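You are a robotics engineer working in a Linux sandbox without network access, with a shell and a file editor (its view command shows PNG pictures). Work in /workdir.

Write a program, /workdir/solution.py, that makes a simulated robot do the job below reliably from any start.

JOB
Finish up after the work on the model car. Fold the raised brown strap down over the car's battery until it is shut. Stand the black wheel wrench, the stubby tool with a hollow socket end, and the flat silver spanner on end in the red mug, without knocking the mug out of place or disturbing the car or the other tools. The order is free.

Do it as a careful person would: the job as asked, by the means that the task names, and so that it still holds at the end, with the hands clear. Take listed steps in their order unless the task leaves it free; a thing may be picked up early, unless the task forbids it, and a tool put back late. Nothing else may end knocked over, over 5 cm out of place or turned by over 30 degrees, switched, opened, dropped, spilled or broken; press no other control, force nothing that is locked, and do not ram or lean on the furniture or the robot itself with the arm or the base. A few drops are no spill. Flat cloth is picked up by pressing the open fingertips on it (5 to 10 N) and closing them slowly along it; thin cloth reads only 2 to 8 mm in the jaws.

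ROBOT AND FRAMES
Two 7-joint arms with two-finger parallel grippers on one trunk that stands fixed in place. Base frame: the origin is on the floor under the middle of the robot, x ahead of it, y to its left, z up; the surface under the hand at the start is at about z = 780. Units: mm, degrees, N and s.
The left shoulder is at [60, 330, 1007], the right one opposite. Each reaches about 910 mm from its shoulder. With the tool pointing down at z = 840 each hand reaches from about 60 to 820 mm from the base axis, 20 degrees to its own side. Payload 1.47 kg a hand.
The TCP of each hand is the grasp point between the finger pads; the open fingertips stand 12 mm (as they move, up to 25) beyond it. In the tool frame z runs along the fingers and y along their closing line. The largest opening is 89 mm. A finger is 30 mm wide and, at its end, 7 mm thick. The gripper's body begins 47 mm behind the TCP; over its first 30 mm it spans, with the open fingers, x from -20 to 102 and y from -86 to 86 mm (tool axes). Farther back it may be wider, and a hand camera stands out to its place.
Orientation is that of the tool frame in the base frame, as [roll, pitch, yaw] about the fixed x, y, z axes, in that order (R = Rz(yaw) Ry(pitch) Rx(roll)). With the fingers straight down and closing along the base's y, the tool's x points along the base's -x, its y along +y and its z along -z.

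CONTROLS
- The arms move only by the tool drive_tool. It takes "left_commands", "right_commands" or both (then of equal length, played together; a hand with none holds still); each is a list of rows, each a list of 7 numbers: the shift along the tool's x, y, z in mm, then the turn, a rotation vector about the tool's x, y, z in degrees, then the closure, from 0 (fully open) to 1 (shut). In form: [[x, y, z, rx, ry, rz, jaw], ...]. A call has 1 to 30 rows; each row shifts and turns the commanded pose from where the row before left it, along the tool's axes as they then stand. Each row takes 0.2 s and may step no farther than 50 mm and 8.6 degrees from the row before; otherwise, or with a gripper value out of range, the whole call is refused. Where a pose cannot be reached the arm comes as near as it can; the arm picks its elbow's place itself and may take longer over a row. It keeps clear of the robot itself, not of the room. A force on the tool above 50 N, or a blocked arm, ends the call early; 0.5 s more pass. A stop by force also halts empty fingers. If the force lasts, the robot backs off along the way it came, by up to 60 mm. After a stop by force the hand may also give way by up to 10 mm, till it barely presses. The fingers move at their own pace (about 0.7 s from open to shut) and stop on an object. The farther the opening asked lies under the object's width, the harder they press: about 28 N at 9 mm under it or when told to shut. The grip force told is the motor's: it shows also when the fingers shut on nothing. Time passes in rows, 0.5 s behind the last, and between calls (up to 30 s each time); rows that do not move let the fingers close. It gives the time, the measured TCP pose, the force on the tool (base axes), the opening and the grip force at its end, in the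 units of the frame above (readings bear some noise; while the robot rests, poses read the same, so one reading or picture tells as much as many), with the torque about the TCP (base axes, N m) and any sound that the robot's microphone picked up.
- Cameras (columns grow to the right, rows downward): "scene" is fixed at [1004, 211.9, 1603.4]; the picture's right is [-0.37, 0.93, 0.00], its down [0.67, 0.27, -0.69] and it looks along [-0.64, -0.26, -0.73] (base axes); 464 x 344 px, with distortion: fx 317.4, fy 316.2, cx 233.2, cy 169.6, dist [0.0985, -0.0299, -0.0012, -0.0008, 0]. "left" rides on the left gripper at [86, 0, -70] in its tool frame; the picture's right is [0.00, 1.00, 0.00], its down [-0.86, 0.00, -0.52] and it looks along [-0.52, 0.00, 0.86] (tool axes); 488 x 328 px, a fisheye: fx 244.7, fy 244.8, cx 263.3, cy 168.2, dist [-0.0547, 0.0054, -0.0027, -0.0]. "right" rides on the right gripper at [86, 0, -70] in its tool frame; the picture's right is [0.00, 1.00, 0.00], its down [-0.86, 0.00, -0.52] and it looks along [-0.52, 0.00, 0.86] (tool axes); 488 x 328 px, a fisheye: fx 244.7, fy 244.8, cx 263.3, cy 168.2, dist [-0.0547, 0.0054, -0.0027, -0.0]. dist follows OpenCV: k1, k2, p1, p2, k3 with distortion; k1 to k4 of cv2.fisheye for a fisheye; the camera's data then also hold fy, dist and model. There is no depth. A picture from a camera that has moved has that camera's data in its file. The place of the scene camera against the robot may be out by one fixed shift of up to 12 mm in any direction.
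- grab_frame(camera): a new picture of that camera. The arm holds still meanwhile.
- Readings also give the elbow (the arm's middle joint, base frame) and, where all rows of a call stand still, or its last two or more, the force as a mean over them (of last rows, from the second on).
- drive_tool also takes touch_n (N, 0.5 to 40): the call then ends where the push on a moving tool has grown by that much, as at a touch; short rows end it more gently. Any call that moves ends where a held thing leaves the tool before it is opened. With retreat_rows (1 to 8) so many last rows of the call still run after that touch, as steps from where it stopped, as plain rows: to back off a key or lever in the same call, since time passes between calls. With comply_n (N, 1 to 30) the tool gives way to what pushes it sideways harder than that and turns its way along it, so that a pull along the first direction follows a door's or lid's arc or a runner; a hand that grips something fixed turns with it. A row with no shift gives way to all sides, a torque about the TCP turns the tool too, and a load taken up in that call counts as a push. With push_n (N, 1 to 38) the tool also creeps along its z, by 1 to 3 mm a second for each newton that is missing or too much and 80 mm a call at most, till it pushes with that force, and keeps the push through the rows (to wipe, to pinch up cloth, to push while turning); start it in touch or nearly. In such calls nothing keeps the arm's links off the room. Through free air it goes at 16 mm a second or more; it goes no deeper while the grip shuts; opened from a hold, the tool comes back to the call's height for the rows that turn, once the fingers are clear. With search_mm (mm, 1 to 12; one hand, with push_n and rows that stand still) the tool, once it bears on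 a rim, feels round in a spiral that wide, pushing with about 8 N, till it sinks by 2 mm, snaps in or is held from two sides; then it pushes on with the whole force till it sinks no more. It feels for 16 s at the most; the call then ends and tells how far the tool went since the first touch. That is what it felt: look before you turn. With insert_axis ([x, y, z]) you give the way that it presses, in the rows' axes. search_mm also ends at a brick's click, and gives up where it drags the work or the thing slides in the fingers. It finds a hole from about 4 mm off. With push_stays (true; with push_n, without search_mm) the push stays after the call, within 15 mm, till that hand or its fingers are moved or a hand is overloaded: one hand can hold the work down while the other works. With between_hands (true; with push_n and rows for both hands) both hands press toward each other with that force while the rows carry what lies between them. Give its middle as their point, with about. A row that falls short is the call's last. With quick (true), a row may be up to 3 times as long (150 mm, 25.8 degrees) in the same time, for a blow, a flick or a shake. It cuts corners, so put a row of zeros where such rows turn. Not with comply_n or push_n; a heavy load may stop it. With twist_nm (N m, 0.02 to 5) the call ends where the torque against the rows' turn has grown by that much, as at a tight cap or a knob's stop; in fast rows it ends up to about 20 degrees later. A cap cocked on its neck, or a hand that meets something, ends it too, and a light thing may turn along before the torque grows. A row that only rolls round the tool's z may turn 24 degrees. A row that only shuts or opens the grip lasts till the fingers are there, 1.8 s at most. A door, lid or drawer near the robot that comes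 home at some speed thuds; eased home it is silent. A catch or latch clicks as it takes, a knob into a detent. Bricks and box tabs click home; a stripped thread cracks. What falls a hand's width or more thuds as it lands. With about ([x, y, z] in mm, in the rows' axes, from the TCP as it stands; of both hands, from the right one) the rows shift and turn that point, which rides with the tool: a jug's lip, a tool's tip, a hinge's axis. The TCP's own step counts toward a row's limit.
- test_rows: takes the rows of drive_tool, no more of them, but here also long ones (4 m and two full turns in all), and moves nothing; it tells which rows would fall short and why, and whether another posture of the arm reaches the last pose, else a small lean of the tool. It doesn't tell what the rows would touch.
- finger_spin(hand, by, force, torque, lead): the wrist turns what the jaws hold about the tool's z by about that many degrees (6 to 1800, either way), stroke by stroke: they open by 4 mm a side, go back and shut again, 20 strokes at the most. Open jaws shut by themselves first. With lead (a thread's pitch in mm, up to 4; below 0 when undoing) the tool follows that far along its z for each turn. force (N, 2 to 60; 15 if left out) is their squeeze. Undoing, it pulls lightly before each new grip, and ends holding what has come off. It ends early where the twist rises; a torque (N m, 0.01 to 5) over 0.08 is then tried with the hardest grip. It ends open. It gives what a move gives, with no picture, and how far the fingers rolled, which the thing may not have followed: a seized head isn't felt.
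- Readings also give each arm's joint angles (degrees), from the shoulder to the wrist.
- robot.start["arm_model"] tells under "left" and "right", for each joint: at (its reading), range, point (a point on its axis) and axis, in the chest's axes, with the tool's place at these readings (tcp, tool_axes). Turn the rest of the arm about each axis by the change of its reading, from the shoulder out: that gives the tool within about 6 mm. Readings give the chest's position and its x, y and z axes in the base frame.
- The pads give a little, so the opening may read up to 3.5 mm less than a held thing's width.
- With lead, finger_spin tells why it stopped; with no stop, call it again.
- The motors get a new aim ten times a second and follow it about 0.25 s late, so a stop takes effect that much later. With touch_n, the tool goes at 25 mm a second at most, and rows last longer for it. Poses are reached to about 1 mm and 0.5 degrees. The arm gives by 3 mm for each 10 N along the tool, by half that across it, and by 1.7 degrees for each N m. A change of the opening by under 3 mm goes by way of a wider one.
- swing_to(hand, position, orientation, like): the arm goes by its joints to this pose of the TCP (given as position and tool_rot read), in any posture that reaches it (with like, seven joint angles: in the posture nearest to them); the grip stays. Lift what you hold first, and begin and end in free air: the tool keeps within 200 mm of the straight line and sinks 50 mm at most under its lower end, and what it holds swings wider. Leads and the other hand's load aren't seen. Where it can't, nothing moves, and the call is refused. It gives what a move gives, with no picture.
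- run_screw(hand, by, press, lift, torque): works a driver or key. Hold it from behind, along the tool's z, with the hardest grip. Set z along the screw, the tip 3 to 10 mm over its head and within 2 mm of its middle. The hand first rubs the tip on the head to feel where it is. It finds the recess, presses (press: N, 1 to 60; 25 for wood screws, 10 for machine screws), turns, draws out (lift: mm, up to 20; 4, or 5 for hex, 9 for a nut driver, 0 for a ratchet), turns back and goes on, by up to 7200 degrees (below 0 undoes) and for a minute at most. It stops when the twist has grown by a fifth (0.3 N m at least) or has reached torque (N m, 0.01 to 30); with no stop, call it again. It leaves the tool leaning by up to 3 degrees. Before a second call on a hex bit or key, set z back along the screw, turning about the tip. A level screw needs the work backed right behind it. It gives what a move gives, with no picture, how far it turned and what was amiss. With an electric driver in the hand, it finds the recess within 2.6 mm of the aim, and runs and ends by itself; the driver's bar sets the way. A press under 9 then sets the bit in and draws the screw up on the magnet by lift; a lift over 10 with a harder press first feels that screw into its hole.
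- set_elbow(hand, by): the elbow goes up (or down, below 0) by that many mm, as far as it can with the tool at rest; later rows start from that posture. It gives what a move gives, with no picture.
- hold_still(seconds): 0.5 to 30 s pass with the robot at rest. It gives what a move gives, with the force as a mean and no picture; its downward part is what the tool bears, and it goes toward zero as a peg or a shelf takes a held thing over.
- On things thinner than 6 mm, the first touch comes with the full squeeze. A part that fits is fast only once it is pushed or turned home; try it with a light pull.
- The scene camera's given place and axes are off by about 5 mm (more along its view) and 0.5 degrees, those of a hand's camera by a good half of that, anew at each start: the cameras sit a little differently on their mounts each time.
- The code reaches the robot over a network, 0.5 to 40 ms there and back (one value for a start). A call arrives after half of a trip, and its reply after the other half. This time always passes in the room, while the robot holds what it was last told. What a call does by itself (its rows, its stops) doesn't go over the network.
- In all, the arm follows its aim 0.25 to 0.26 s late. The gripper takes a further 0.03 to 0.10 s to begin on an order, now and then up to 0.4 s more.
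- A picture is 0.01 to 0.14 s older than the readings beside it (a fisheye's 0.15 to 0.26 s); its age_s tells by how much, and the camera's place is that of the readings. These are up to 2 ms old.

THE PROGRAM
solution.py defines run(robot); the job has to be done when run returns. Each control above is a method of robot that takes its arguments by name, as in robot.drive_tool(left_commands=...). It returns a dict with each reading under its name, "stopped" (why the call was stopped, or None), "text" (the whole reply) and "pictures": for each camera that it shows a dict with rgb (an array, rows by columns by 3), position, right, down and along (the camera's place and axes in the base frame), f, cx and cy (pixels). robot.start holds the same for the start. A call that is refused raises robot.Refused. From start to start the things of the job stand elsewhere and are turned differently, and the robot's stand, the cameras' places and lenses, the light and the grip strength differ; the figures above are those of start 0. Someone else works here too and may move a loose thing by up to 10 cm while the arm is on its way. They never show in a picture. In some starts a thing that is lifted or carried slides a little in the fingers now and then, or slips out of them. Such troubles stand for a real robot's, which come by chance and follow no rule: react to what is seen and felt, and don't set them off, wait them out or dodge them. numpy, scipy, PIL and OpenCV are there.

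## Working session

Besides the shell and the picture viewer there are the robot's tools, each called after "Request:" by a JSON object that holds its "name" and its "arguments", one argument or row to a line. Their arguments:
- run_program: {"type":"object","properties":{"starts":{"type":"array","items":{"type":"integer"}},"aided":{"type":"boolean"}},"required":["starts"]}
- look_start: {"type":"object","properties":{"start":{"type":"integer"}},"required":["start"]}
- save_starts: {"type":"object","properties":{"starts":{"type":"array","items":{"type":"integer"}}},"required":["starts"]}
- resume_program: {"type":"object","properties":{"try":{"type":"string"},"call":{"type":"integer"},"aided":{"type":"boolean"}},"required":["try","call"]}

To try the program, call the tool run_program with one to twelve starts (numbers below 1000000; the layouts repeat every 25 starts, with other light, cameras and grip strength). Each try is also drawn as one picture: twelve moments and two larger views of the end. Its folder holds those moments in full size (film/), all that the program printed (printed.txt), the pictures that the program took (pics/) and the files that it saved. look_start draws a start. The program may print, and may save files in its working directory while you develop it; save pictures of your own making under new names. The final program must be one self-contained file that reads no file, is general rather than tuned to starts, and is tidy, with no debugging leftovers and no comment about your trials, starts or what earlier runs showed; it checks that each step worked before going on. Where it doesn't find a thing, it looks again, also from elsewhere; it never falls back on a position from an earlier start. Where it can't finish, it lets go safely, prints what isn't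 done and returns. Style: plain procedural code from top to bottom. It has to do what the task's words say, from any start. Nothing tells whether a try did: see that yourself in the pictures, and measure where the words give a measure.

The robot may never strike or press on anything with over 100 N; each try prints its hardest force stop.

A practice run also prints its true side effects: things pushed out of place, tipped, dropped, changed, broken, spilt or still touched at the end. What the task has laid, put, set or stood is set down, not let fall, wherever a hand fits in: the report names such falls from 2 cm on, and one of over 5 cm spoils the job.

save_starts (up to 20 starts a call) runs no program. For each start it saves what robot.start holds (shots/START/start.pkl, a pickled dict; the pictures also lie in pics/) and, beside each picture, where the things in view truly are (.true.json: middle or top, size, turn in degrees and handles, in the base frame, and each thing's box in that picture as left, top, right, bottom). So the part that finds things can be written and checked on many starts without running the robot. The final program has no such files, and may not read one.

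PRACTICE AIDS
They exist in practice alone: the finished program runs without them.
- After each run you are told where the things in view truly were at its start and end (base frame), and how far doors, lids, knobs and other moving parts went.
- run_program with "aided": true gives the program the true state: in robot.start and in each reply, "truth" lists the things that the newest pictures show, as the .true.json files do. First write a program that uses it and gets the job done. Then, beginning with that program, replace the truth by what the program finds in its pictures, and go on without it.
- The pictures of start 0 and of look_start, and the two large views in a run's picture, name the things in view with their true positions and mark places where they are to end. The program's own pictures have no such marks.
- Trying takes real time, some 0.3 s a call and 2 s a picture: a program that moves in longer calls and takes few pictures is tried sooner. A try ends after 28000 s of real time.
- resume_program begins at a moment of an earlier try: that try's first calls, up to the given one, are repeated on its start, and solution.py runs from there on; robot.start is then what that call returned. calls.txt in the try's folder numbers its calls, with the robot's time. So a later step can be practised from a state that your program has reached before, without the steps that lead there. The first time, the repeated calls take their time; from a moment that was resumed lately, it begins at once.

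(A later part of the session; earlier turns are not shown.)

View /workdir/view/scene_a.png

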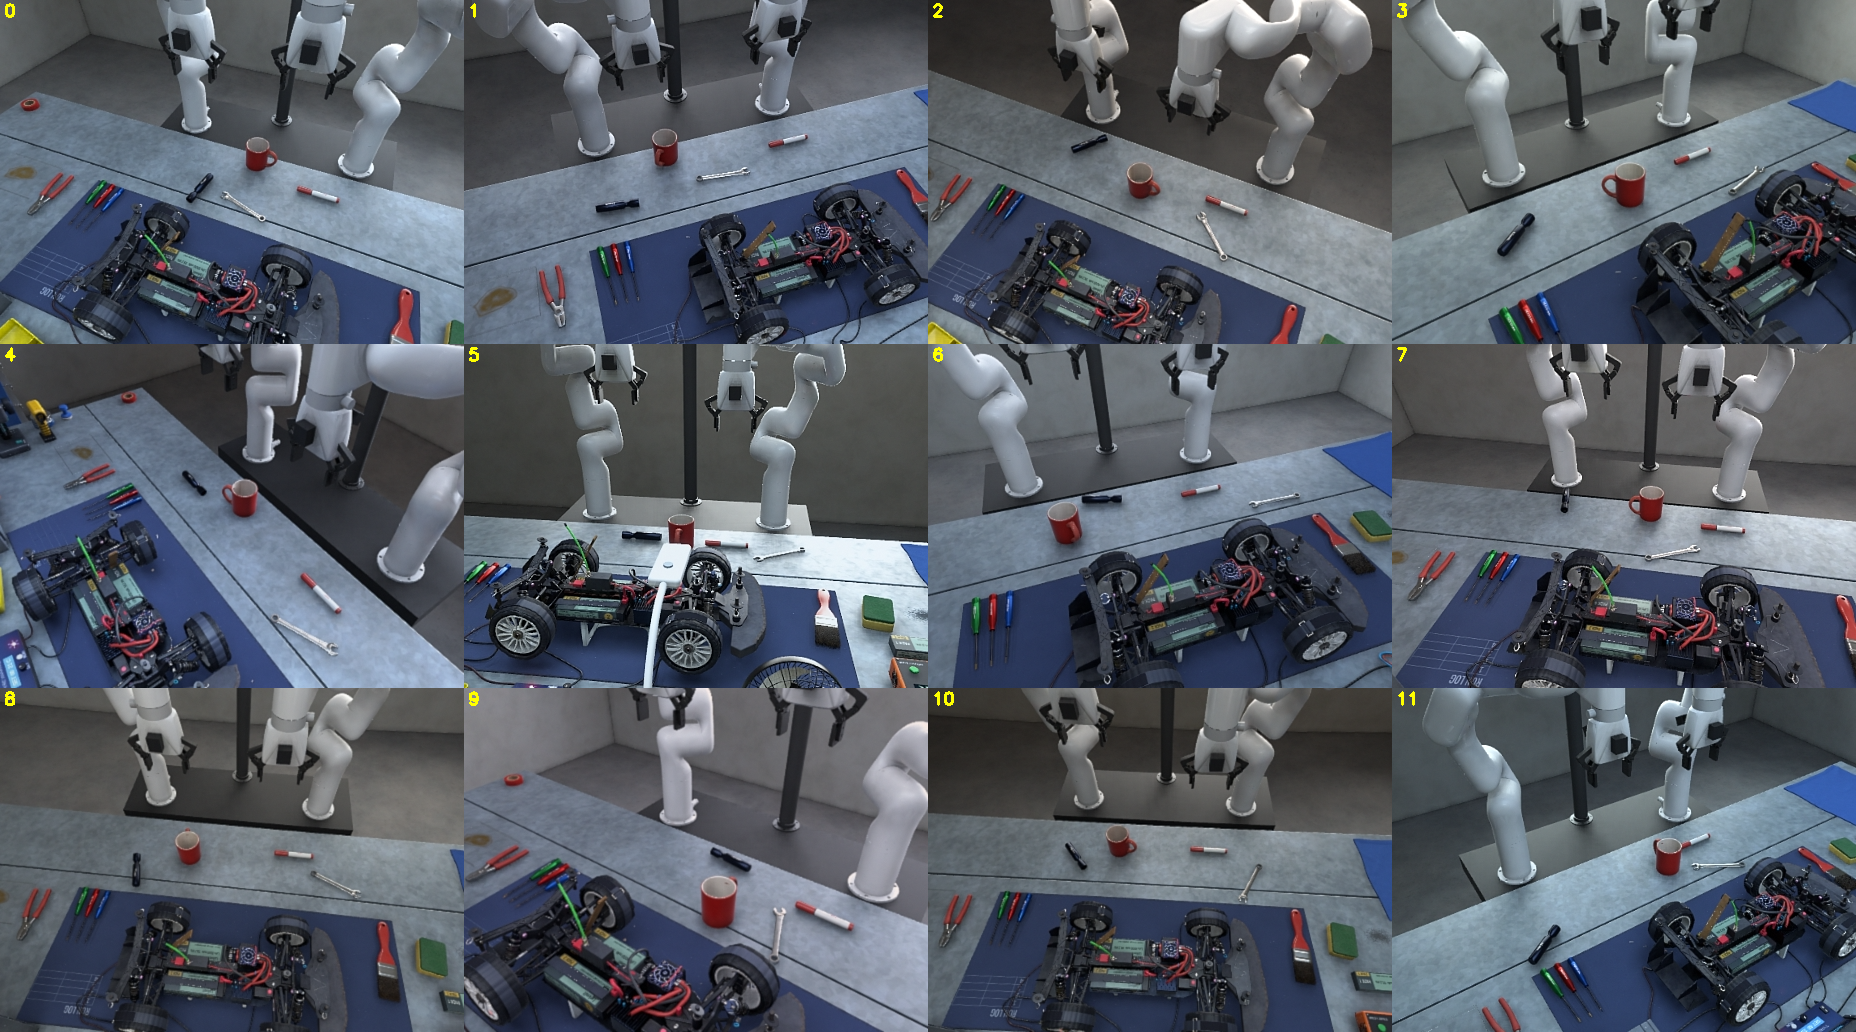

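View /workdir/view/right_a.png

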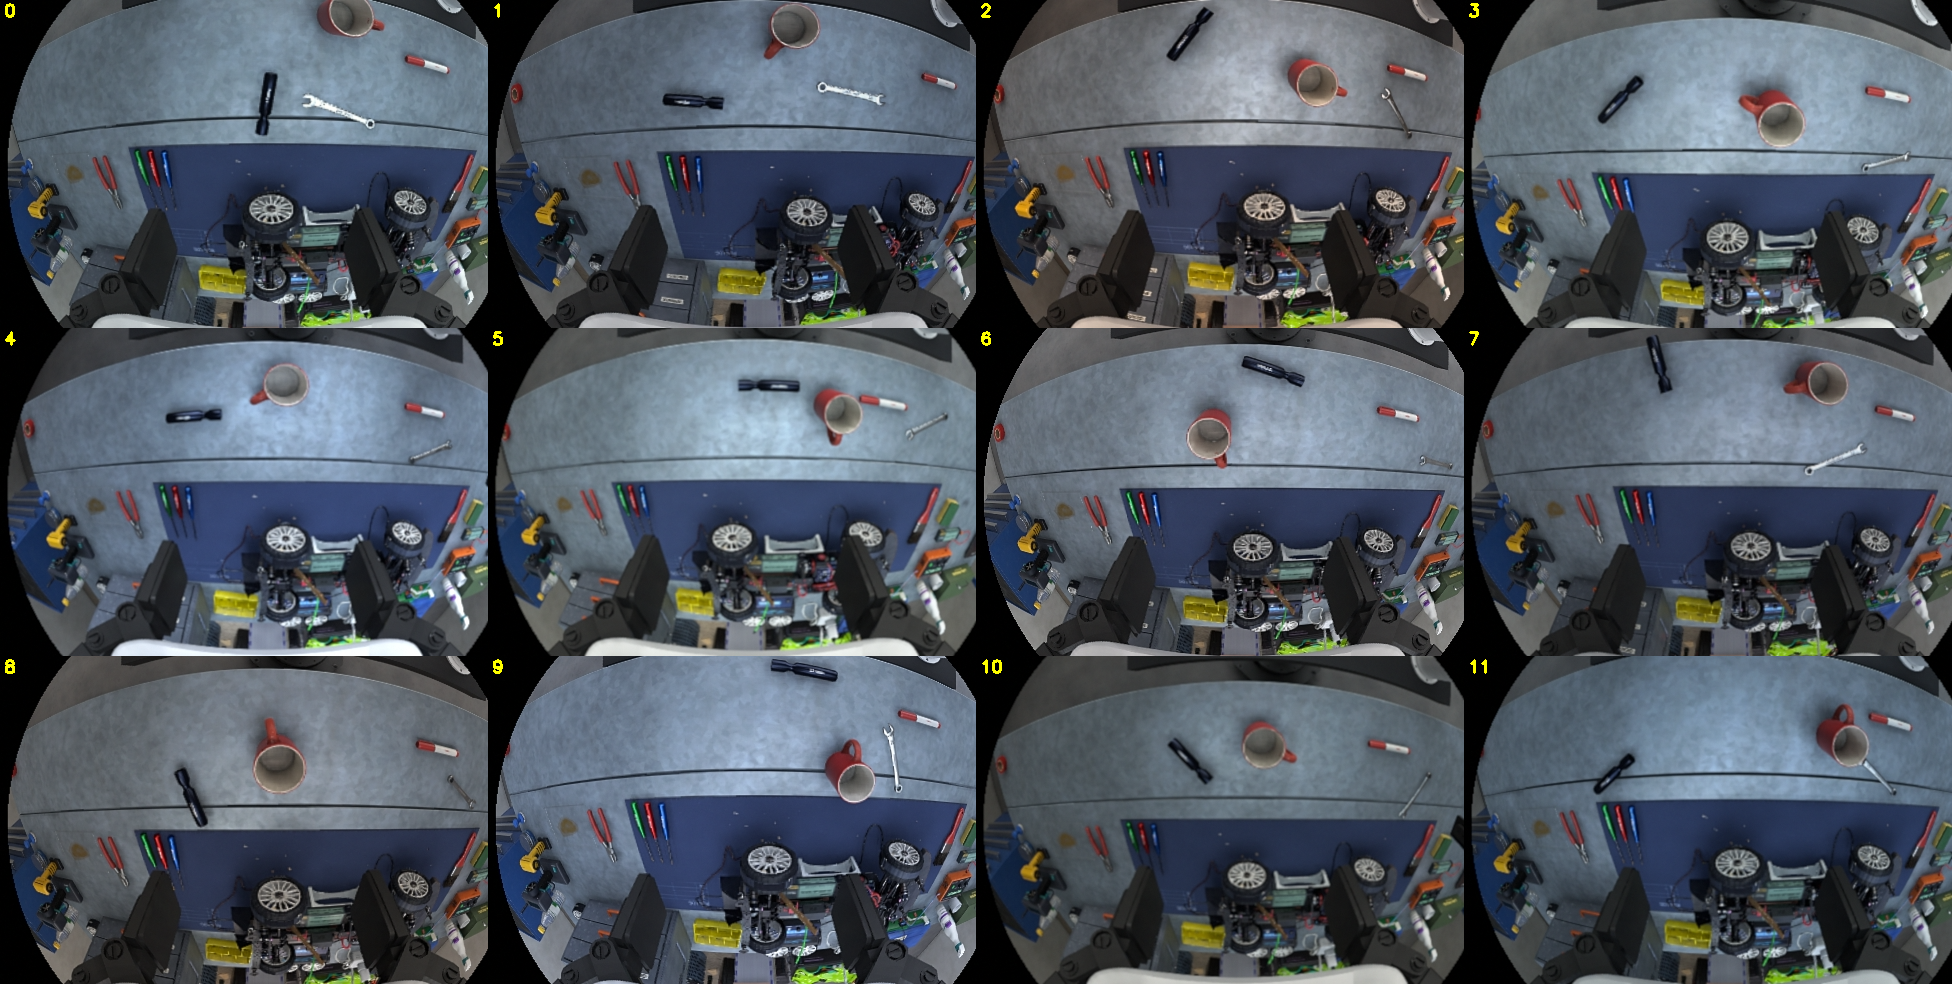

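View /workdir/view/s0.png

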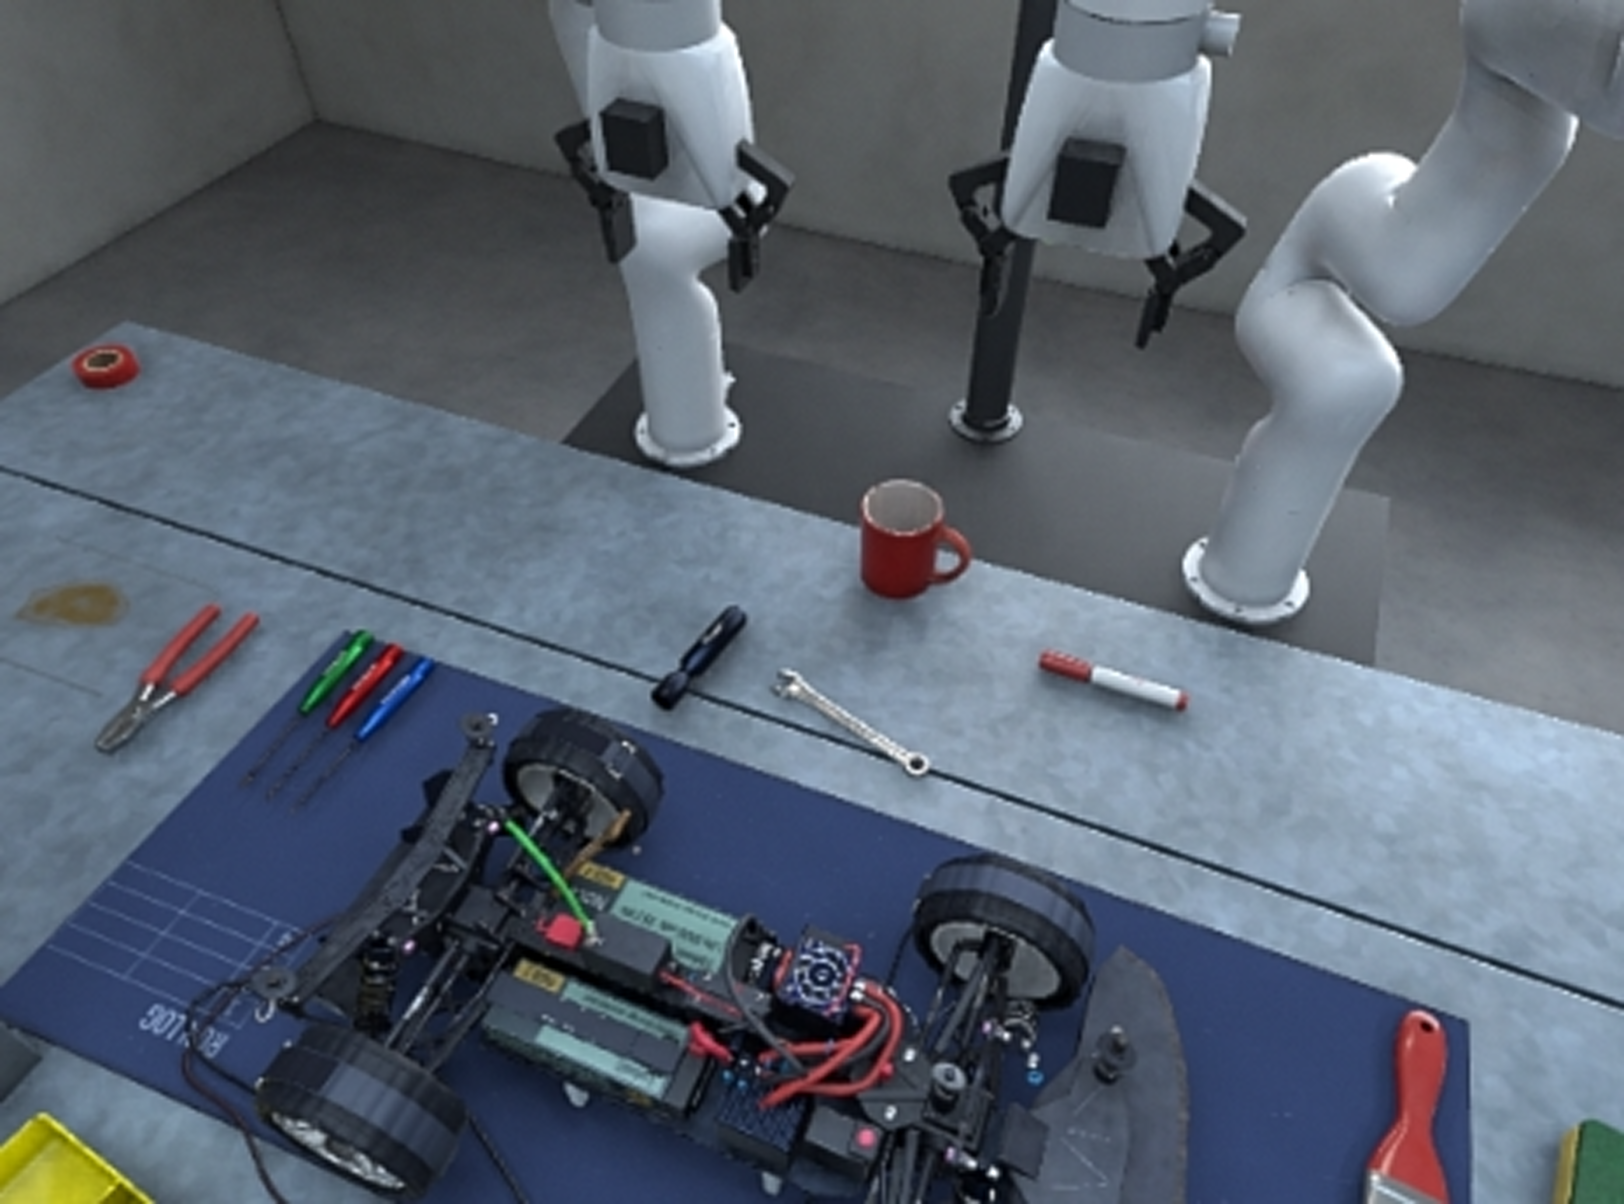

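View /workdir/view/r0.png

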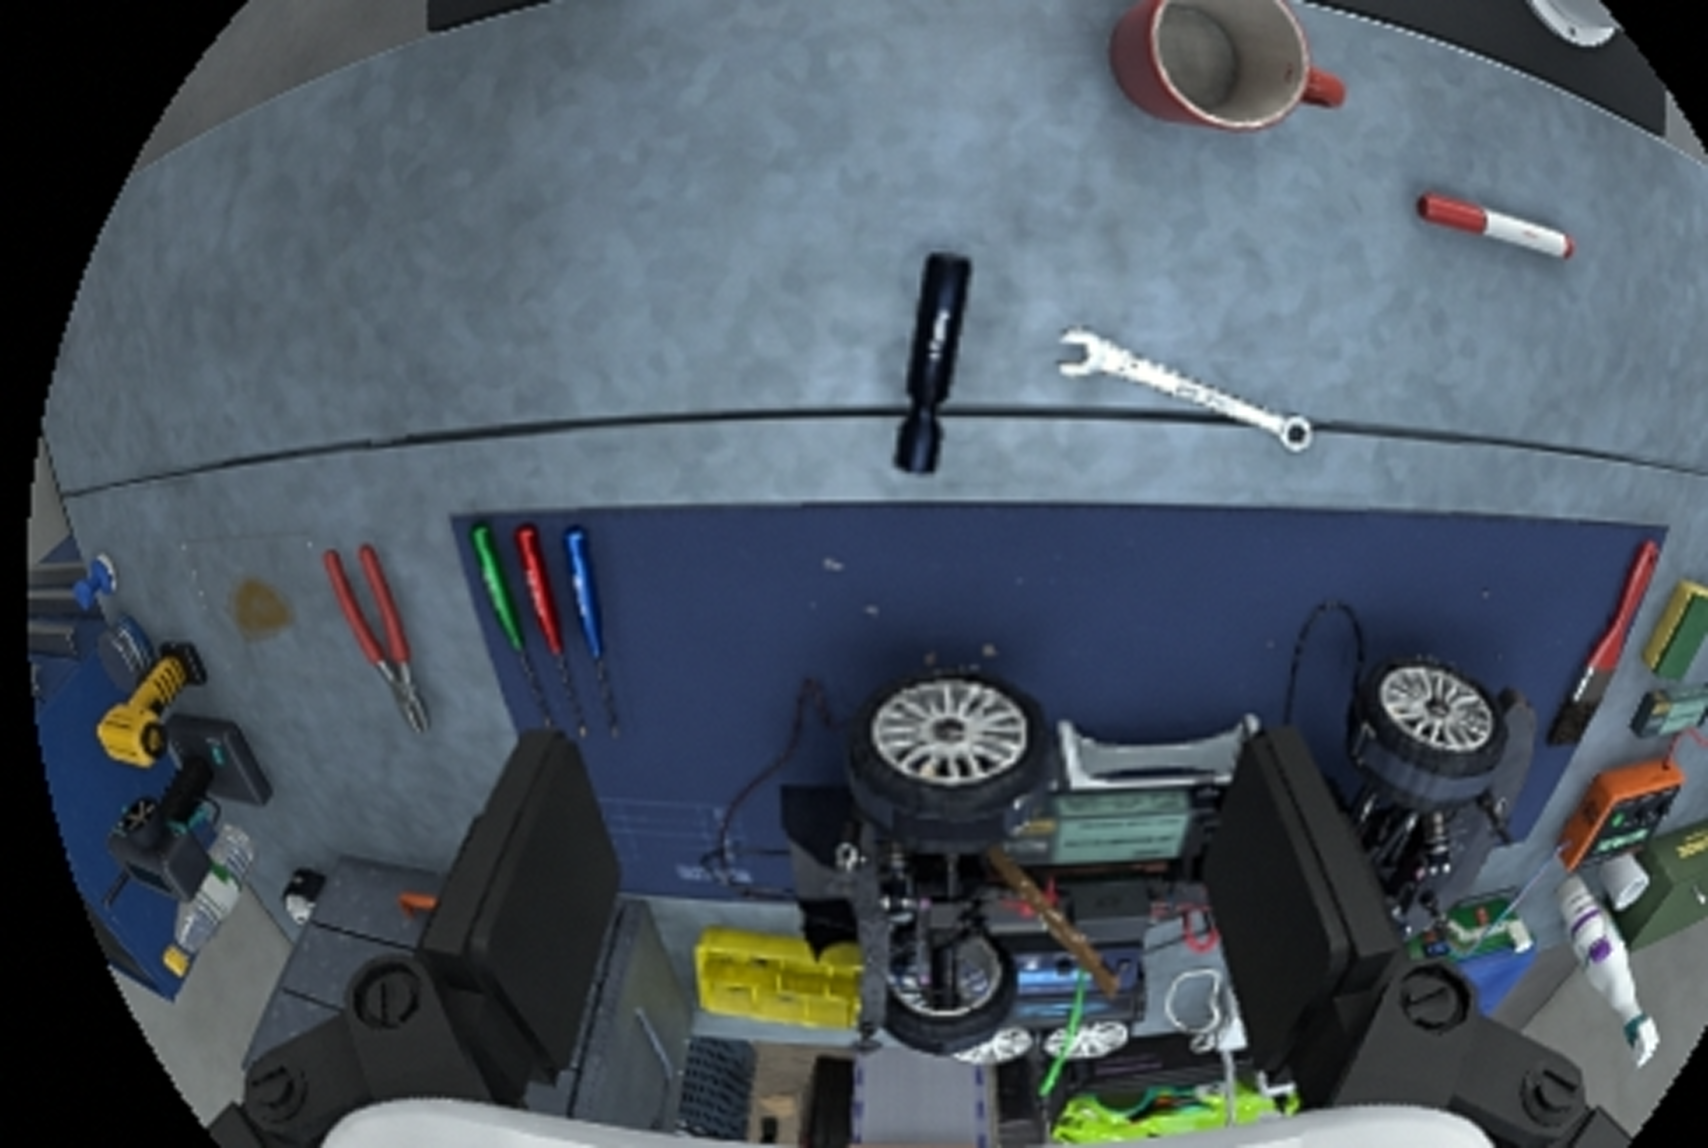

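View /workdir/view/scene_b.png

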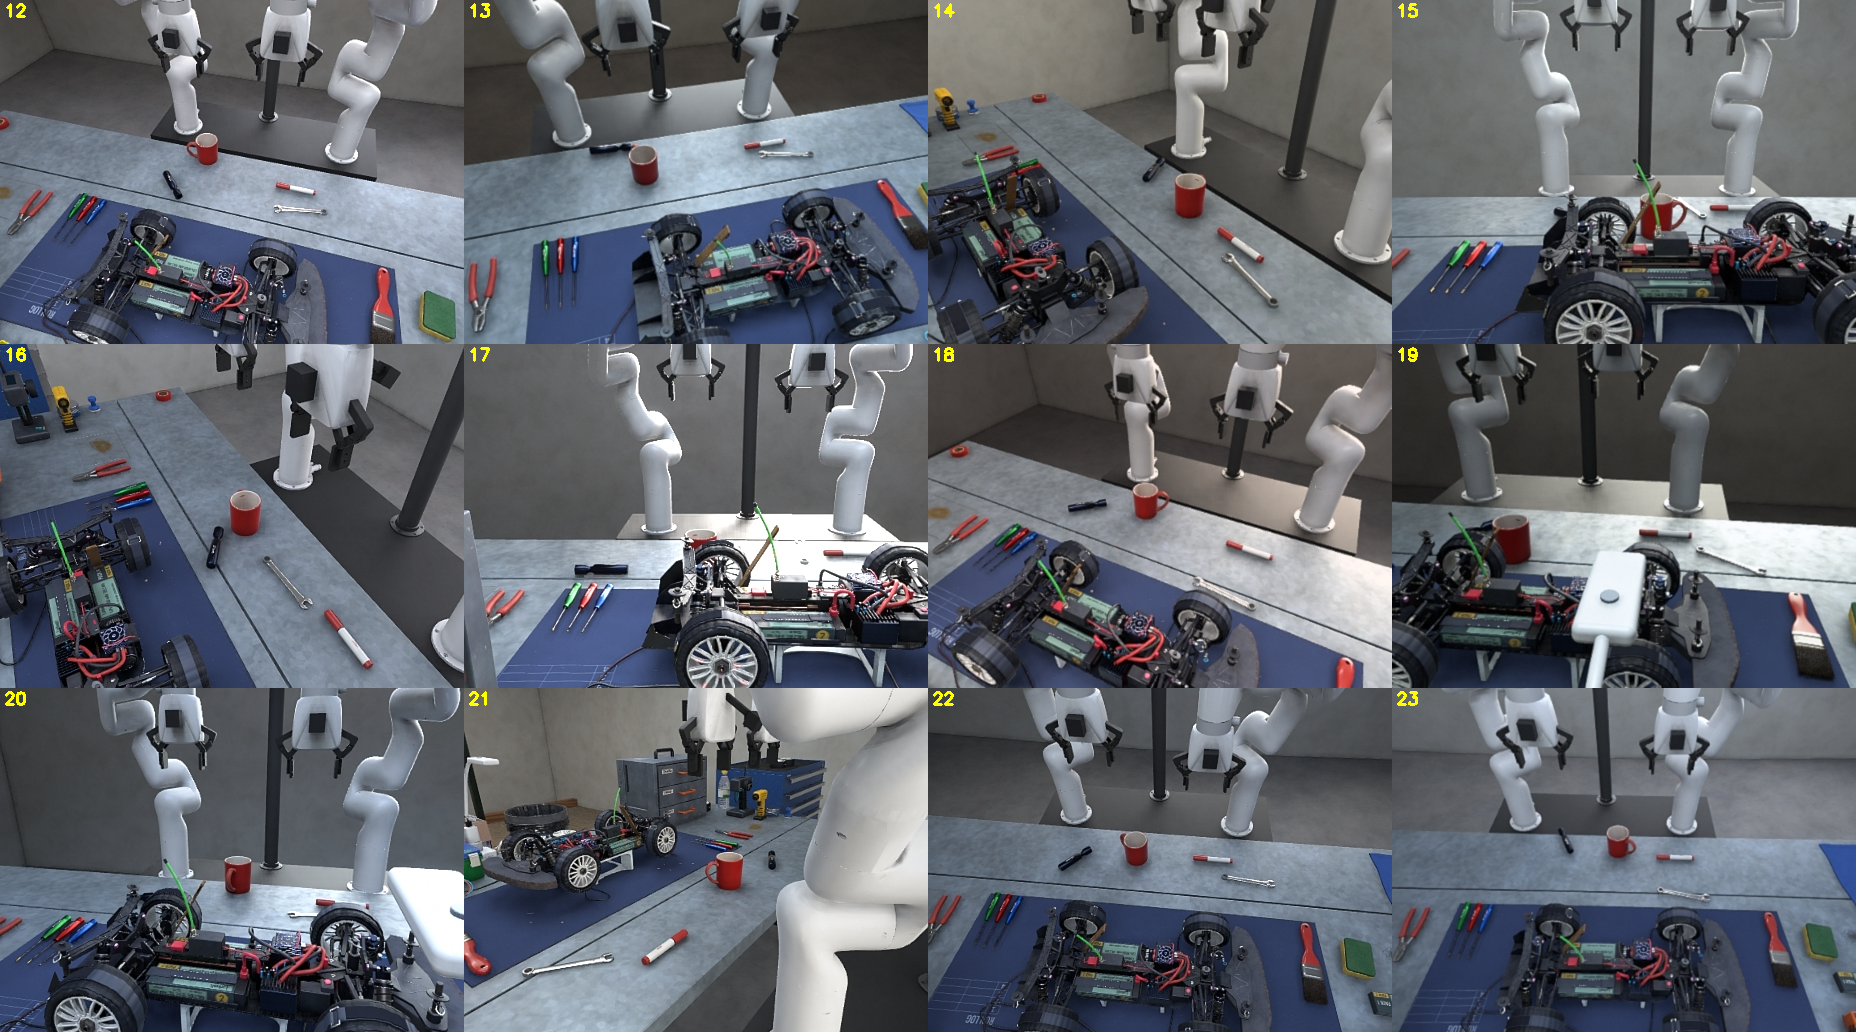

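View /workdir/view/left_b.png

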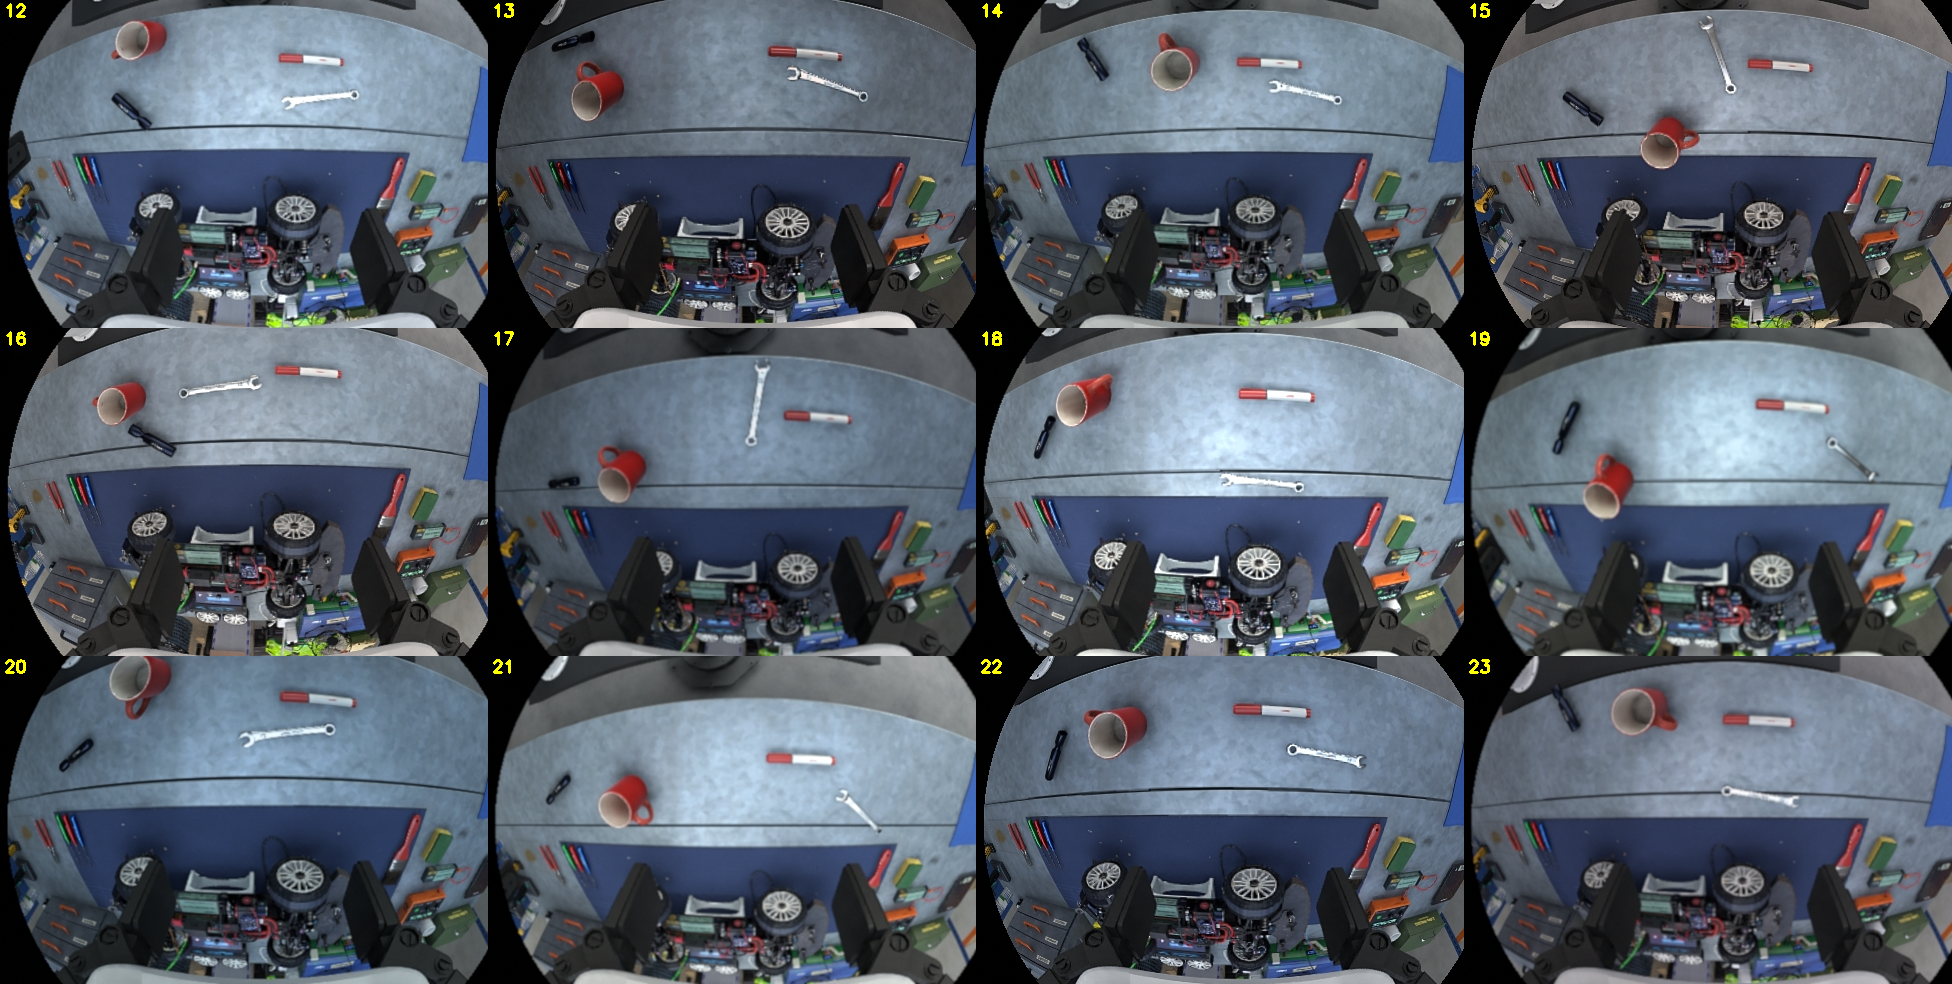

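```bash
cd /workdir; cat > dev/base.py <<'E'
import numpy as np, cv2, pickle
from scipy.spatial.transform import Rotation as Rot
def unit(v):
    v=np.asarray(v,float); return v/np.linalg.norm(v)
def rpy(R): return Rot.from_matrix(R).as_euler('xyz',degrees=True).tolist()
def pose(r,h): return np.array(r[h+'_position'],float),Rot.from_euler('xyz',r[h+'_tool_rot'],degrees=True).as_matrix()
def frame(z,xh):
    z=unit(z); x=unit(np.asarray(xh,float)-np.dot(xh,z)*z); return np.c_[x,np.cross(z,x),z]
def rows_for(p0,R0,way,jaw,mm=40,deg=7):
    rows=[]
    for p1,R1 in way:
        p1=np.asarray(p1,float)
        rv=Rot.from_matrix(R0.T@R1).as_rotvec(degrees=True)
        n=max(1,int(np.ceil(max(np.linalg.norm(p1-p0)/mm,np.linalg.norm(rv)/deg))))
        S=Rot.from_rotvec(rv/n,degrees=True).as_matrix(); R=R0
        for i in range(n):
            rows.append([*(R.T@(p1-p0)/n).tolist(),*(rv/n).tolist(),jaw]); R=R@S
        p0,R0=p1,R1
    return rows
class Bot:
    def __init__(s,robot): s.r=robot; s.last=robot.start; s.jaw={'left':0.,'right':0.}; s.shots=[]
    def pose(s,h): return pose(s.last,h)
    def show(s,h,tag=''):
        r=s.last
        print(tag,'t',r['time'],r[h+'_position'],r[h+'_tool_rot'],'F',r[h+'_wrist_force'],'T',r[h+'_wrist_torque'],'open',r[h+'_opening'],r[h+'_grip_force'],'q',r[h+'_joint angles'],'stop',r['stopped'],{k:v for k,v in r.items() if 'sound' in k or 'hear' in k})
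    def path(s,h,way,jaw=None,mm=40,deg=7,tag='',**kw):
        if jaw is not None: s.jaw[h]=jaw
        rows=rows_for(*s.pose(h),way,s.jaw[h],mm,deg)
        for i in range(0,len(rows),30):
            s.last=s.r.drive_tool(**{h+'_commands':rows[i:i+30]},**kw)
            if s.last['stopped']: break
        s.show(h,tag)
        return s.last
    def go(s,h,p,R,**kw): return s.path(h,[(p,R)],**kw)
    def grip(s,h,j,n=1):
        s.jaw[h]=j; s.last=s.r.drive_tool(**{h+'_commands':[[0,0,0,0,0,0,j]]*n}); s.show(h,'grip')
    def swing(s,h,p,R,like=None):
        kw={} if like is None else {'like':[float(a) for a in like]}
        s.last=s.r.swing_to(hand=h,position=[float(a) for a in p],orientation=rpy(R),**kw); s.show(h,'swing')
    def pic(s,c):
        r=s.r.grab_frame(camera=c); s.shots.append(r); return r
def truth(r):
    t=r['truth']
    return t
E
cat > solution.py <<'E'
import sys; sys.path.insert(0,'/workdir/dev')
import os
print(os.getcwd(), os.listdir('.'))
E
cat dev/base.py > solution.py; cat >> solution.py <<'E'
def run(robot):
    import os
    print(os.getcwd(), os.listdir('.'), os.path.exists('/workdir/dev/base.py'))
    b=Bot(robot); h='right'
    print(robot.start['truth'])
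    P=np.array([703,-99,880.])
    D=frame([0,0,-1],[-1,0,0])
    r=b.go(h,[560,-60,1080],D); print(r.keys()); print(r['text']); print(r['pictures'].keys())
    r=b.pic(h); print(r.keys()); print(r['text'])
    R=frame([-0.3,0,-1],[-1,0,0])
    b.go(h,[640,-40,1100],D); b.pic(h)
    R=frame([0.5,0,-1],[-1,0,0])
    b.go(h,[540,-40,1000],D); b.pic(h)
    b.go(h,[560,30,1000],D); b.pic(h)
    b.go(h,[560,-60,1100],D,jaw=1.0); b.pic(h)
    rows=rows_for(*b.pose(h),[([900,0,1100],D)],1.0,2000,1000)
    t=robot.test_rows(right_commands=rows); print(t)
    R=frame([0.6,0.1,-0.8],[-1,0,0])
    def arc(a,r=120,off=0):
        a=np.radians(a); return P+r*np.array([0,np.cos(a),np.sin(a)])+off*np.array([0,-np.sin(a),np.cos(a)])-25*R[:,2]
    b.go(h,arc(60,120,25)+[-20,0,50],R); b.pic(h); b.pic('scene')
    b.go(h,arc(60,120,25),R); b.pic(h)
    for a in (50,40,30,20,10,5):
        b.go(h,arc(a,120,12),R,mm=5,touch_n=8,tag=str(a)); r=b.pic(h)
        print([t for t in r['truth']['things'] if 'strap' in t['name']] if isinstance(r['truth'],dict) and 'things' in r['truth'] else [t for t in r['truth'] if 'strap' in str(t)])
    r=b.go(h,arc(0,120,-5),R,mm=2,touch_n=8,tag='down'); print(r['text']); b.pic(h); b.pic('scene')
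    b.go(h,arc(0,120,100),R); b.pic(h)
    b.go(h,[560,0,1080],D,jaw=0); b.pic(h)
    b.go(h,[640,0,1060],D,jaw=0); b.pic(h)
E
```

```text
(no output)
```

Request:
{"name": "run_program", "arguments": {
  "starts": [0],
  "aided": true
}}

```text
start 0: the program ran to its end; ended at 31 s after 37 calls; force stops 0; side effects: none; picture: runs/004_start0/film.png
truly, at the start (base frame, mm): wheel wrench middle [413.0, -136.0, 793.0], turned 171.0 degrees; mug middle [231.0, 15.0, 827.0], turned 82.0 degrees; car stand middle [742.0, 34.0, 818.0], turned -90.0 degrees; spanner middle [428.0, 19.0, 784.0], turned -107.0 degrees; left battery strap middle [703.0, -58.0, 953.0], turned to 60.0 degrees (shut 0.0, open 100.0); rear left body pad middle [650.0, -184.0, 955.0], turned to -0.0 degrees (shut -12.0, open 12.0); rear left wheel middle [622.0, -126.0, 880.0], turned -90.0 degrees; rear left tyre warmer middle [621.0, -126.0, 879.0], turned -90.0 degrees; front left wheel middle [622.0, 204.0, 880.0], turned -90.0 degrees; front left tyre warmer middle [622.0, 204.0, 879.0], turned -90.0 degrees; front left steering knuckle middle [632.0, 204.0, 882.0], turned to 0.0 degrees (shut -18.0, open 18.0); marker pen middle [290.0, 230.0, 789.0], turned -90.0 degrees
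truly, at the end (base frame, mm): wheel wrench middle [413.0, -136.0, 793.0], turned 171.0 degrees; mug middle [231.0, 15.0, 827.0], turned 82.0 degrees; car stand middle [742.0, 34.0, 818.0], turned -90.0 degrees; spanner middle [428.0, 19.0, 784.0], turned -107.0 degrees; left battery strap middle [704.0, -15.0, 881.0], turned to -0.0 degrees (shut 0.0, open 100.0); black battery lead middle [736.0, 69.0, 923.0]; black battery plug middle [689.0, 46.0, 888.0], turned -90.0 degrees; battery pack middle [704.0, -20.0, 867.0], turned -90.0 degrees; rear left body pad middle [650.0, -184.0, 955.0], turned to -0.0 degrees (shut -12.0, open 12.0); body clip middle [646.0, -184.0, 945.0], turned -90.0 degrees; motor fan rotor middle [679.0, 100.0, 876.0], turned to 0.0 degrees (shut 0.0, open 360.0); rear left wheel middle [622.0, -126.0, 880.0], turned -90.0 degrees; rear left wheel nut middle [600.0, -126.0, 880.0], turned -90.0 degrees; red battery lead middle [775.0, 57.0, 911.0]; rear left tyre warmer middle [621.0, -126.0, 879.0], turned -90.0 degrees; red battery plug middle [769.0, 46.0, 888.0], turned -90.0 degrees
truly, parts that move: left battery strap turns from 0 (shut) to 100 (open) degrees: 60 at the start, -0 to 60 on the way, -0 at the end; rear left body pad turns from -12 (shut) to 12 (open) degrees: -0 at the start, -0 to -0 on the way, -0 at the end; front left steering knuckle turns from -18 (shut) to 18 (open) degrees: 0 at the start, 0 to 0 on the way, 0 at the end; motor fan rotor turns from 0 (shut) to 360 (open) degrees: 0 at the start, 0 to 0 on the way, 0 at the end; right battery strap turns from 0 (shut) to 100 (open) degrees: -0 at the start, -0 to -0 on the way, -0 at the end; rear left wheel hub turns from 0 (shut) to 360 (open) degrees: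 0 at the start, 0 to 0 on the way, 0 at the end; front left wheel hub turns from 0 (shut) to 360 (open) degrees: -0 at the start, -0 to -0 on the way, -0 at the end
ves': 'turns', 'axis': [1.0, 0.0, 0.0], 'pivot': [783.0, -99.0, 880.0], 'now': -0.0, 'shut_open': [0.0, 100.0]}]
5 t 22.8 [688.9, 17.1, 922.6] [171.2, 36.3, 174.4] F [-0.4, 0.4, -0.3] T [0.01, 0.0, -0.01] open 0.3 22.3 q [62.5, 38.1, -37.5, 95.7, 15.2, 18.9, -152.0] stop None {}
[{'name': 'left battery strap', 'centre': [704.0, -16.0, 889.0], 'handles': [[704.0, 29.0, 897.0]], 'moves': 'turns', 'axis': [1.0, 0.0, 0.0], 'pivot': [703.0, -99.0, 880.0], 'now': 5.8, 'shut_open': [0.0, 100.0]}, {'name': 'right battery strap', 'centre': [784.0, -15.0, 881.0], 'handles': [[784.0, 30.0, 884.0]], 'moves': 'turns', 'axis': [1.0, 0.0, 0.0], 'pivot': [783.0, -99.0, 880.0], 'now': -0.0, 'shut_open': [0.0, 100.0]}]
down t 25.7 [688.2, 18.0, 909.3] [171.0, 36.5, 174.8] F [-0.6, -0.5, 1.2] T [-0.01, 0.03, 0.0] open 0.3 22.8 q [61.5, 38.8, -35.8, 96.6, 15.1, 16.6, -152.2] stop stopped in row 11 (right hand): the force on the tool changed by as much as was asked; the commanded pose now lies on the row's line, as far along as the tool got {'heard': 'click'}
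time: 25.7
left_position: [367.7, 135.1, 1211.4]
left_tool_rot: [-180.0, 0.0, -180.0]
left_wrist_force: [-0.3, 0.1, -0.6]
left_wrist_torque: [-0.01, 0.02, -0.02]
left_opening: 88.7
left_grip_force: 0.0
left_joint angles: [59.2, -16.7, -20.3, 91.9, -5.9, 103.7, -141.7]
left_elbow: [57.1, 373.3, 1303.7]
right_position: [688.2, 18.0, 909.3]
right_tool_rot: [171.0, 36.5, 174.8]
right_wrist_force: [-0.6, -0.5, 1.2]
right_wrist_torque: [-0.01, 0.03, 0.0]
right_opening: 0.3
right_grip_force: 22.8
right_joint angles: [61.5, 38.8, -35.8, 96.6, 15.1, 16.6, -152.2]
right_elbow: [190.2, -155.3, 1205.7]
right joints allow a turn about the tool's z of: [360.0, -70.0]
chest position: [-0.1, -0.1, 1006.7]
chest axes: [[1.0, 0.0, 0.0001], [0.0, 1.0, 0.0], [-0.0001, 0.0, 1.0]]
heard: click
stopped in row 11 (right hand): the force on the tool changed by as much as was asked; the commanded pose now lies on the row's line, as far along as the tool got
 t 27.6 [686.4, 18.7, 996.6] [171.3, 36.1, 174.9] F [0.1, 0.2, 0.5] T [0.04, 0.04, -0.03] open 0.3 22.2 q [64.4, 32.4, -40.6, 91.5, 11.6, 28.4, -151.3] stop None {}
 t 29.4 [562.8, 0.5, 1080.9] [-179.9, 0.2, 179.6] F [0.2, -0.7, -0.8] T [0.02, 0.03, -0.03] open 88.7 0.1 q [53.1, 31.2, -32.7, 59.8, 16.1, 92.9, -154.4] stop None {}
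 t 30.9 [617.6, 1.1, 1064.5] [179.8, -0.2, -180.0] F [0.4, 0.6, 0.5] T [0.0, -0.04, -0.05] open 88.7 0.1 q [35.3, 53.0, -22.6, 22.0, 19.0, 106.5, -153.2] stop None {}
```

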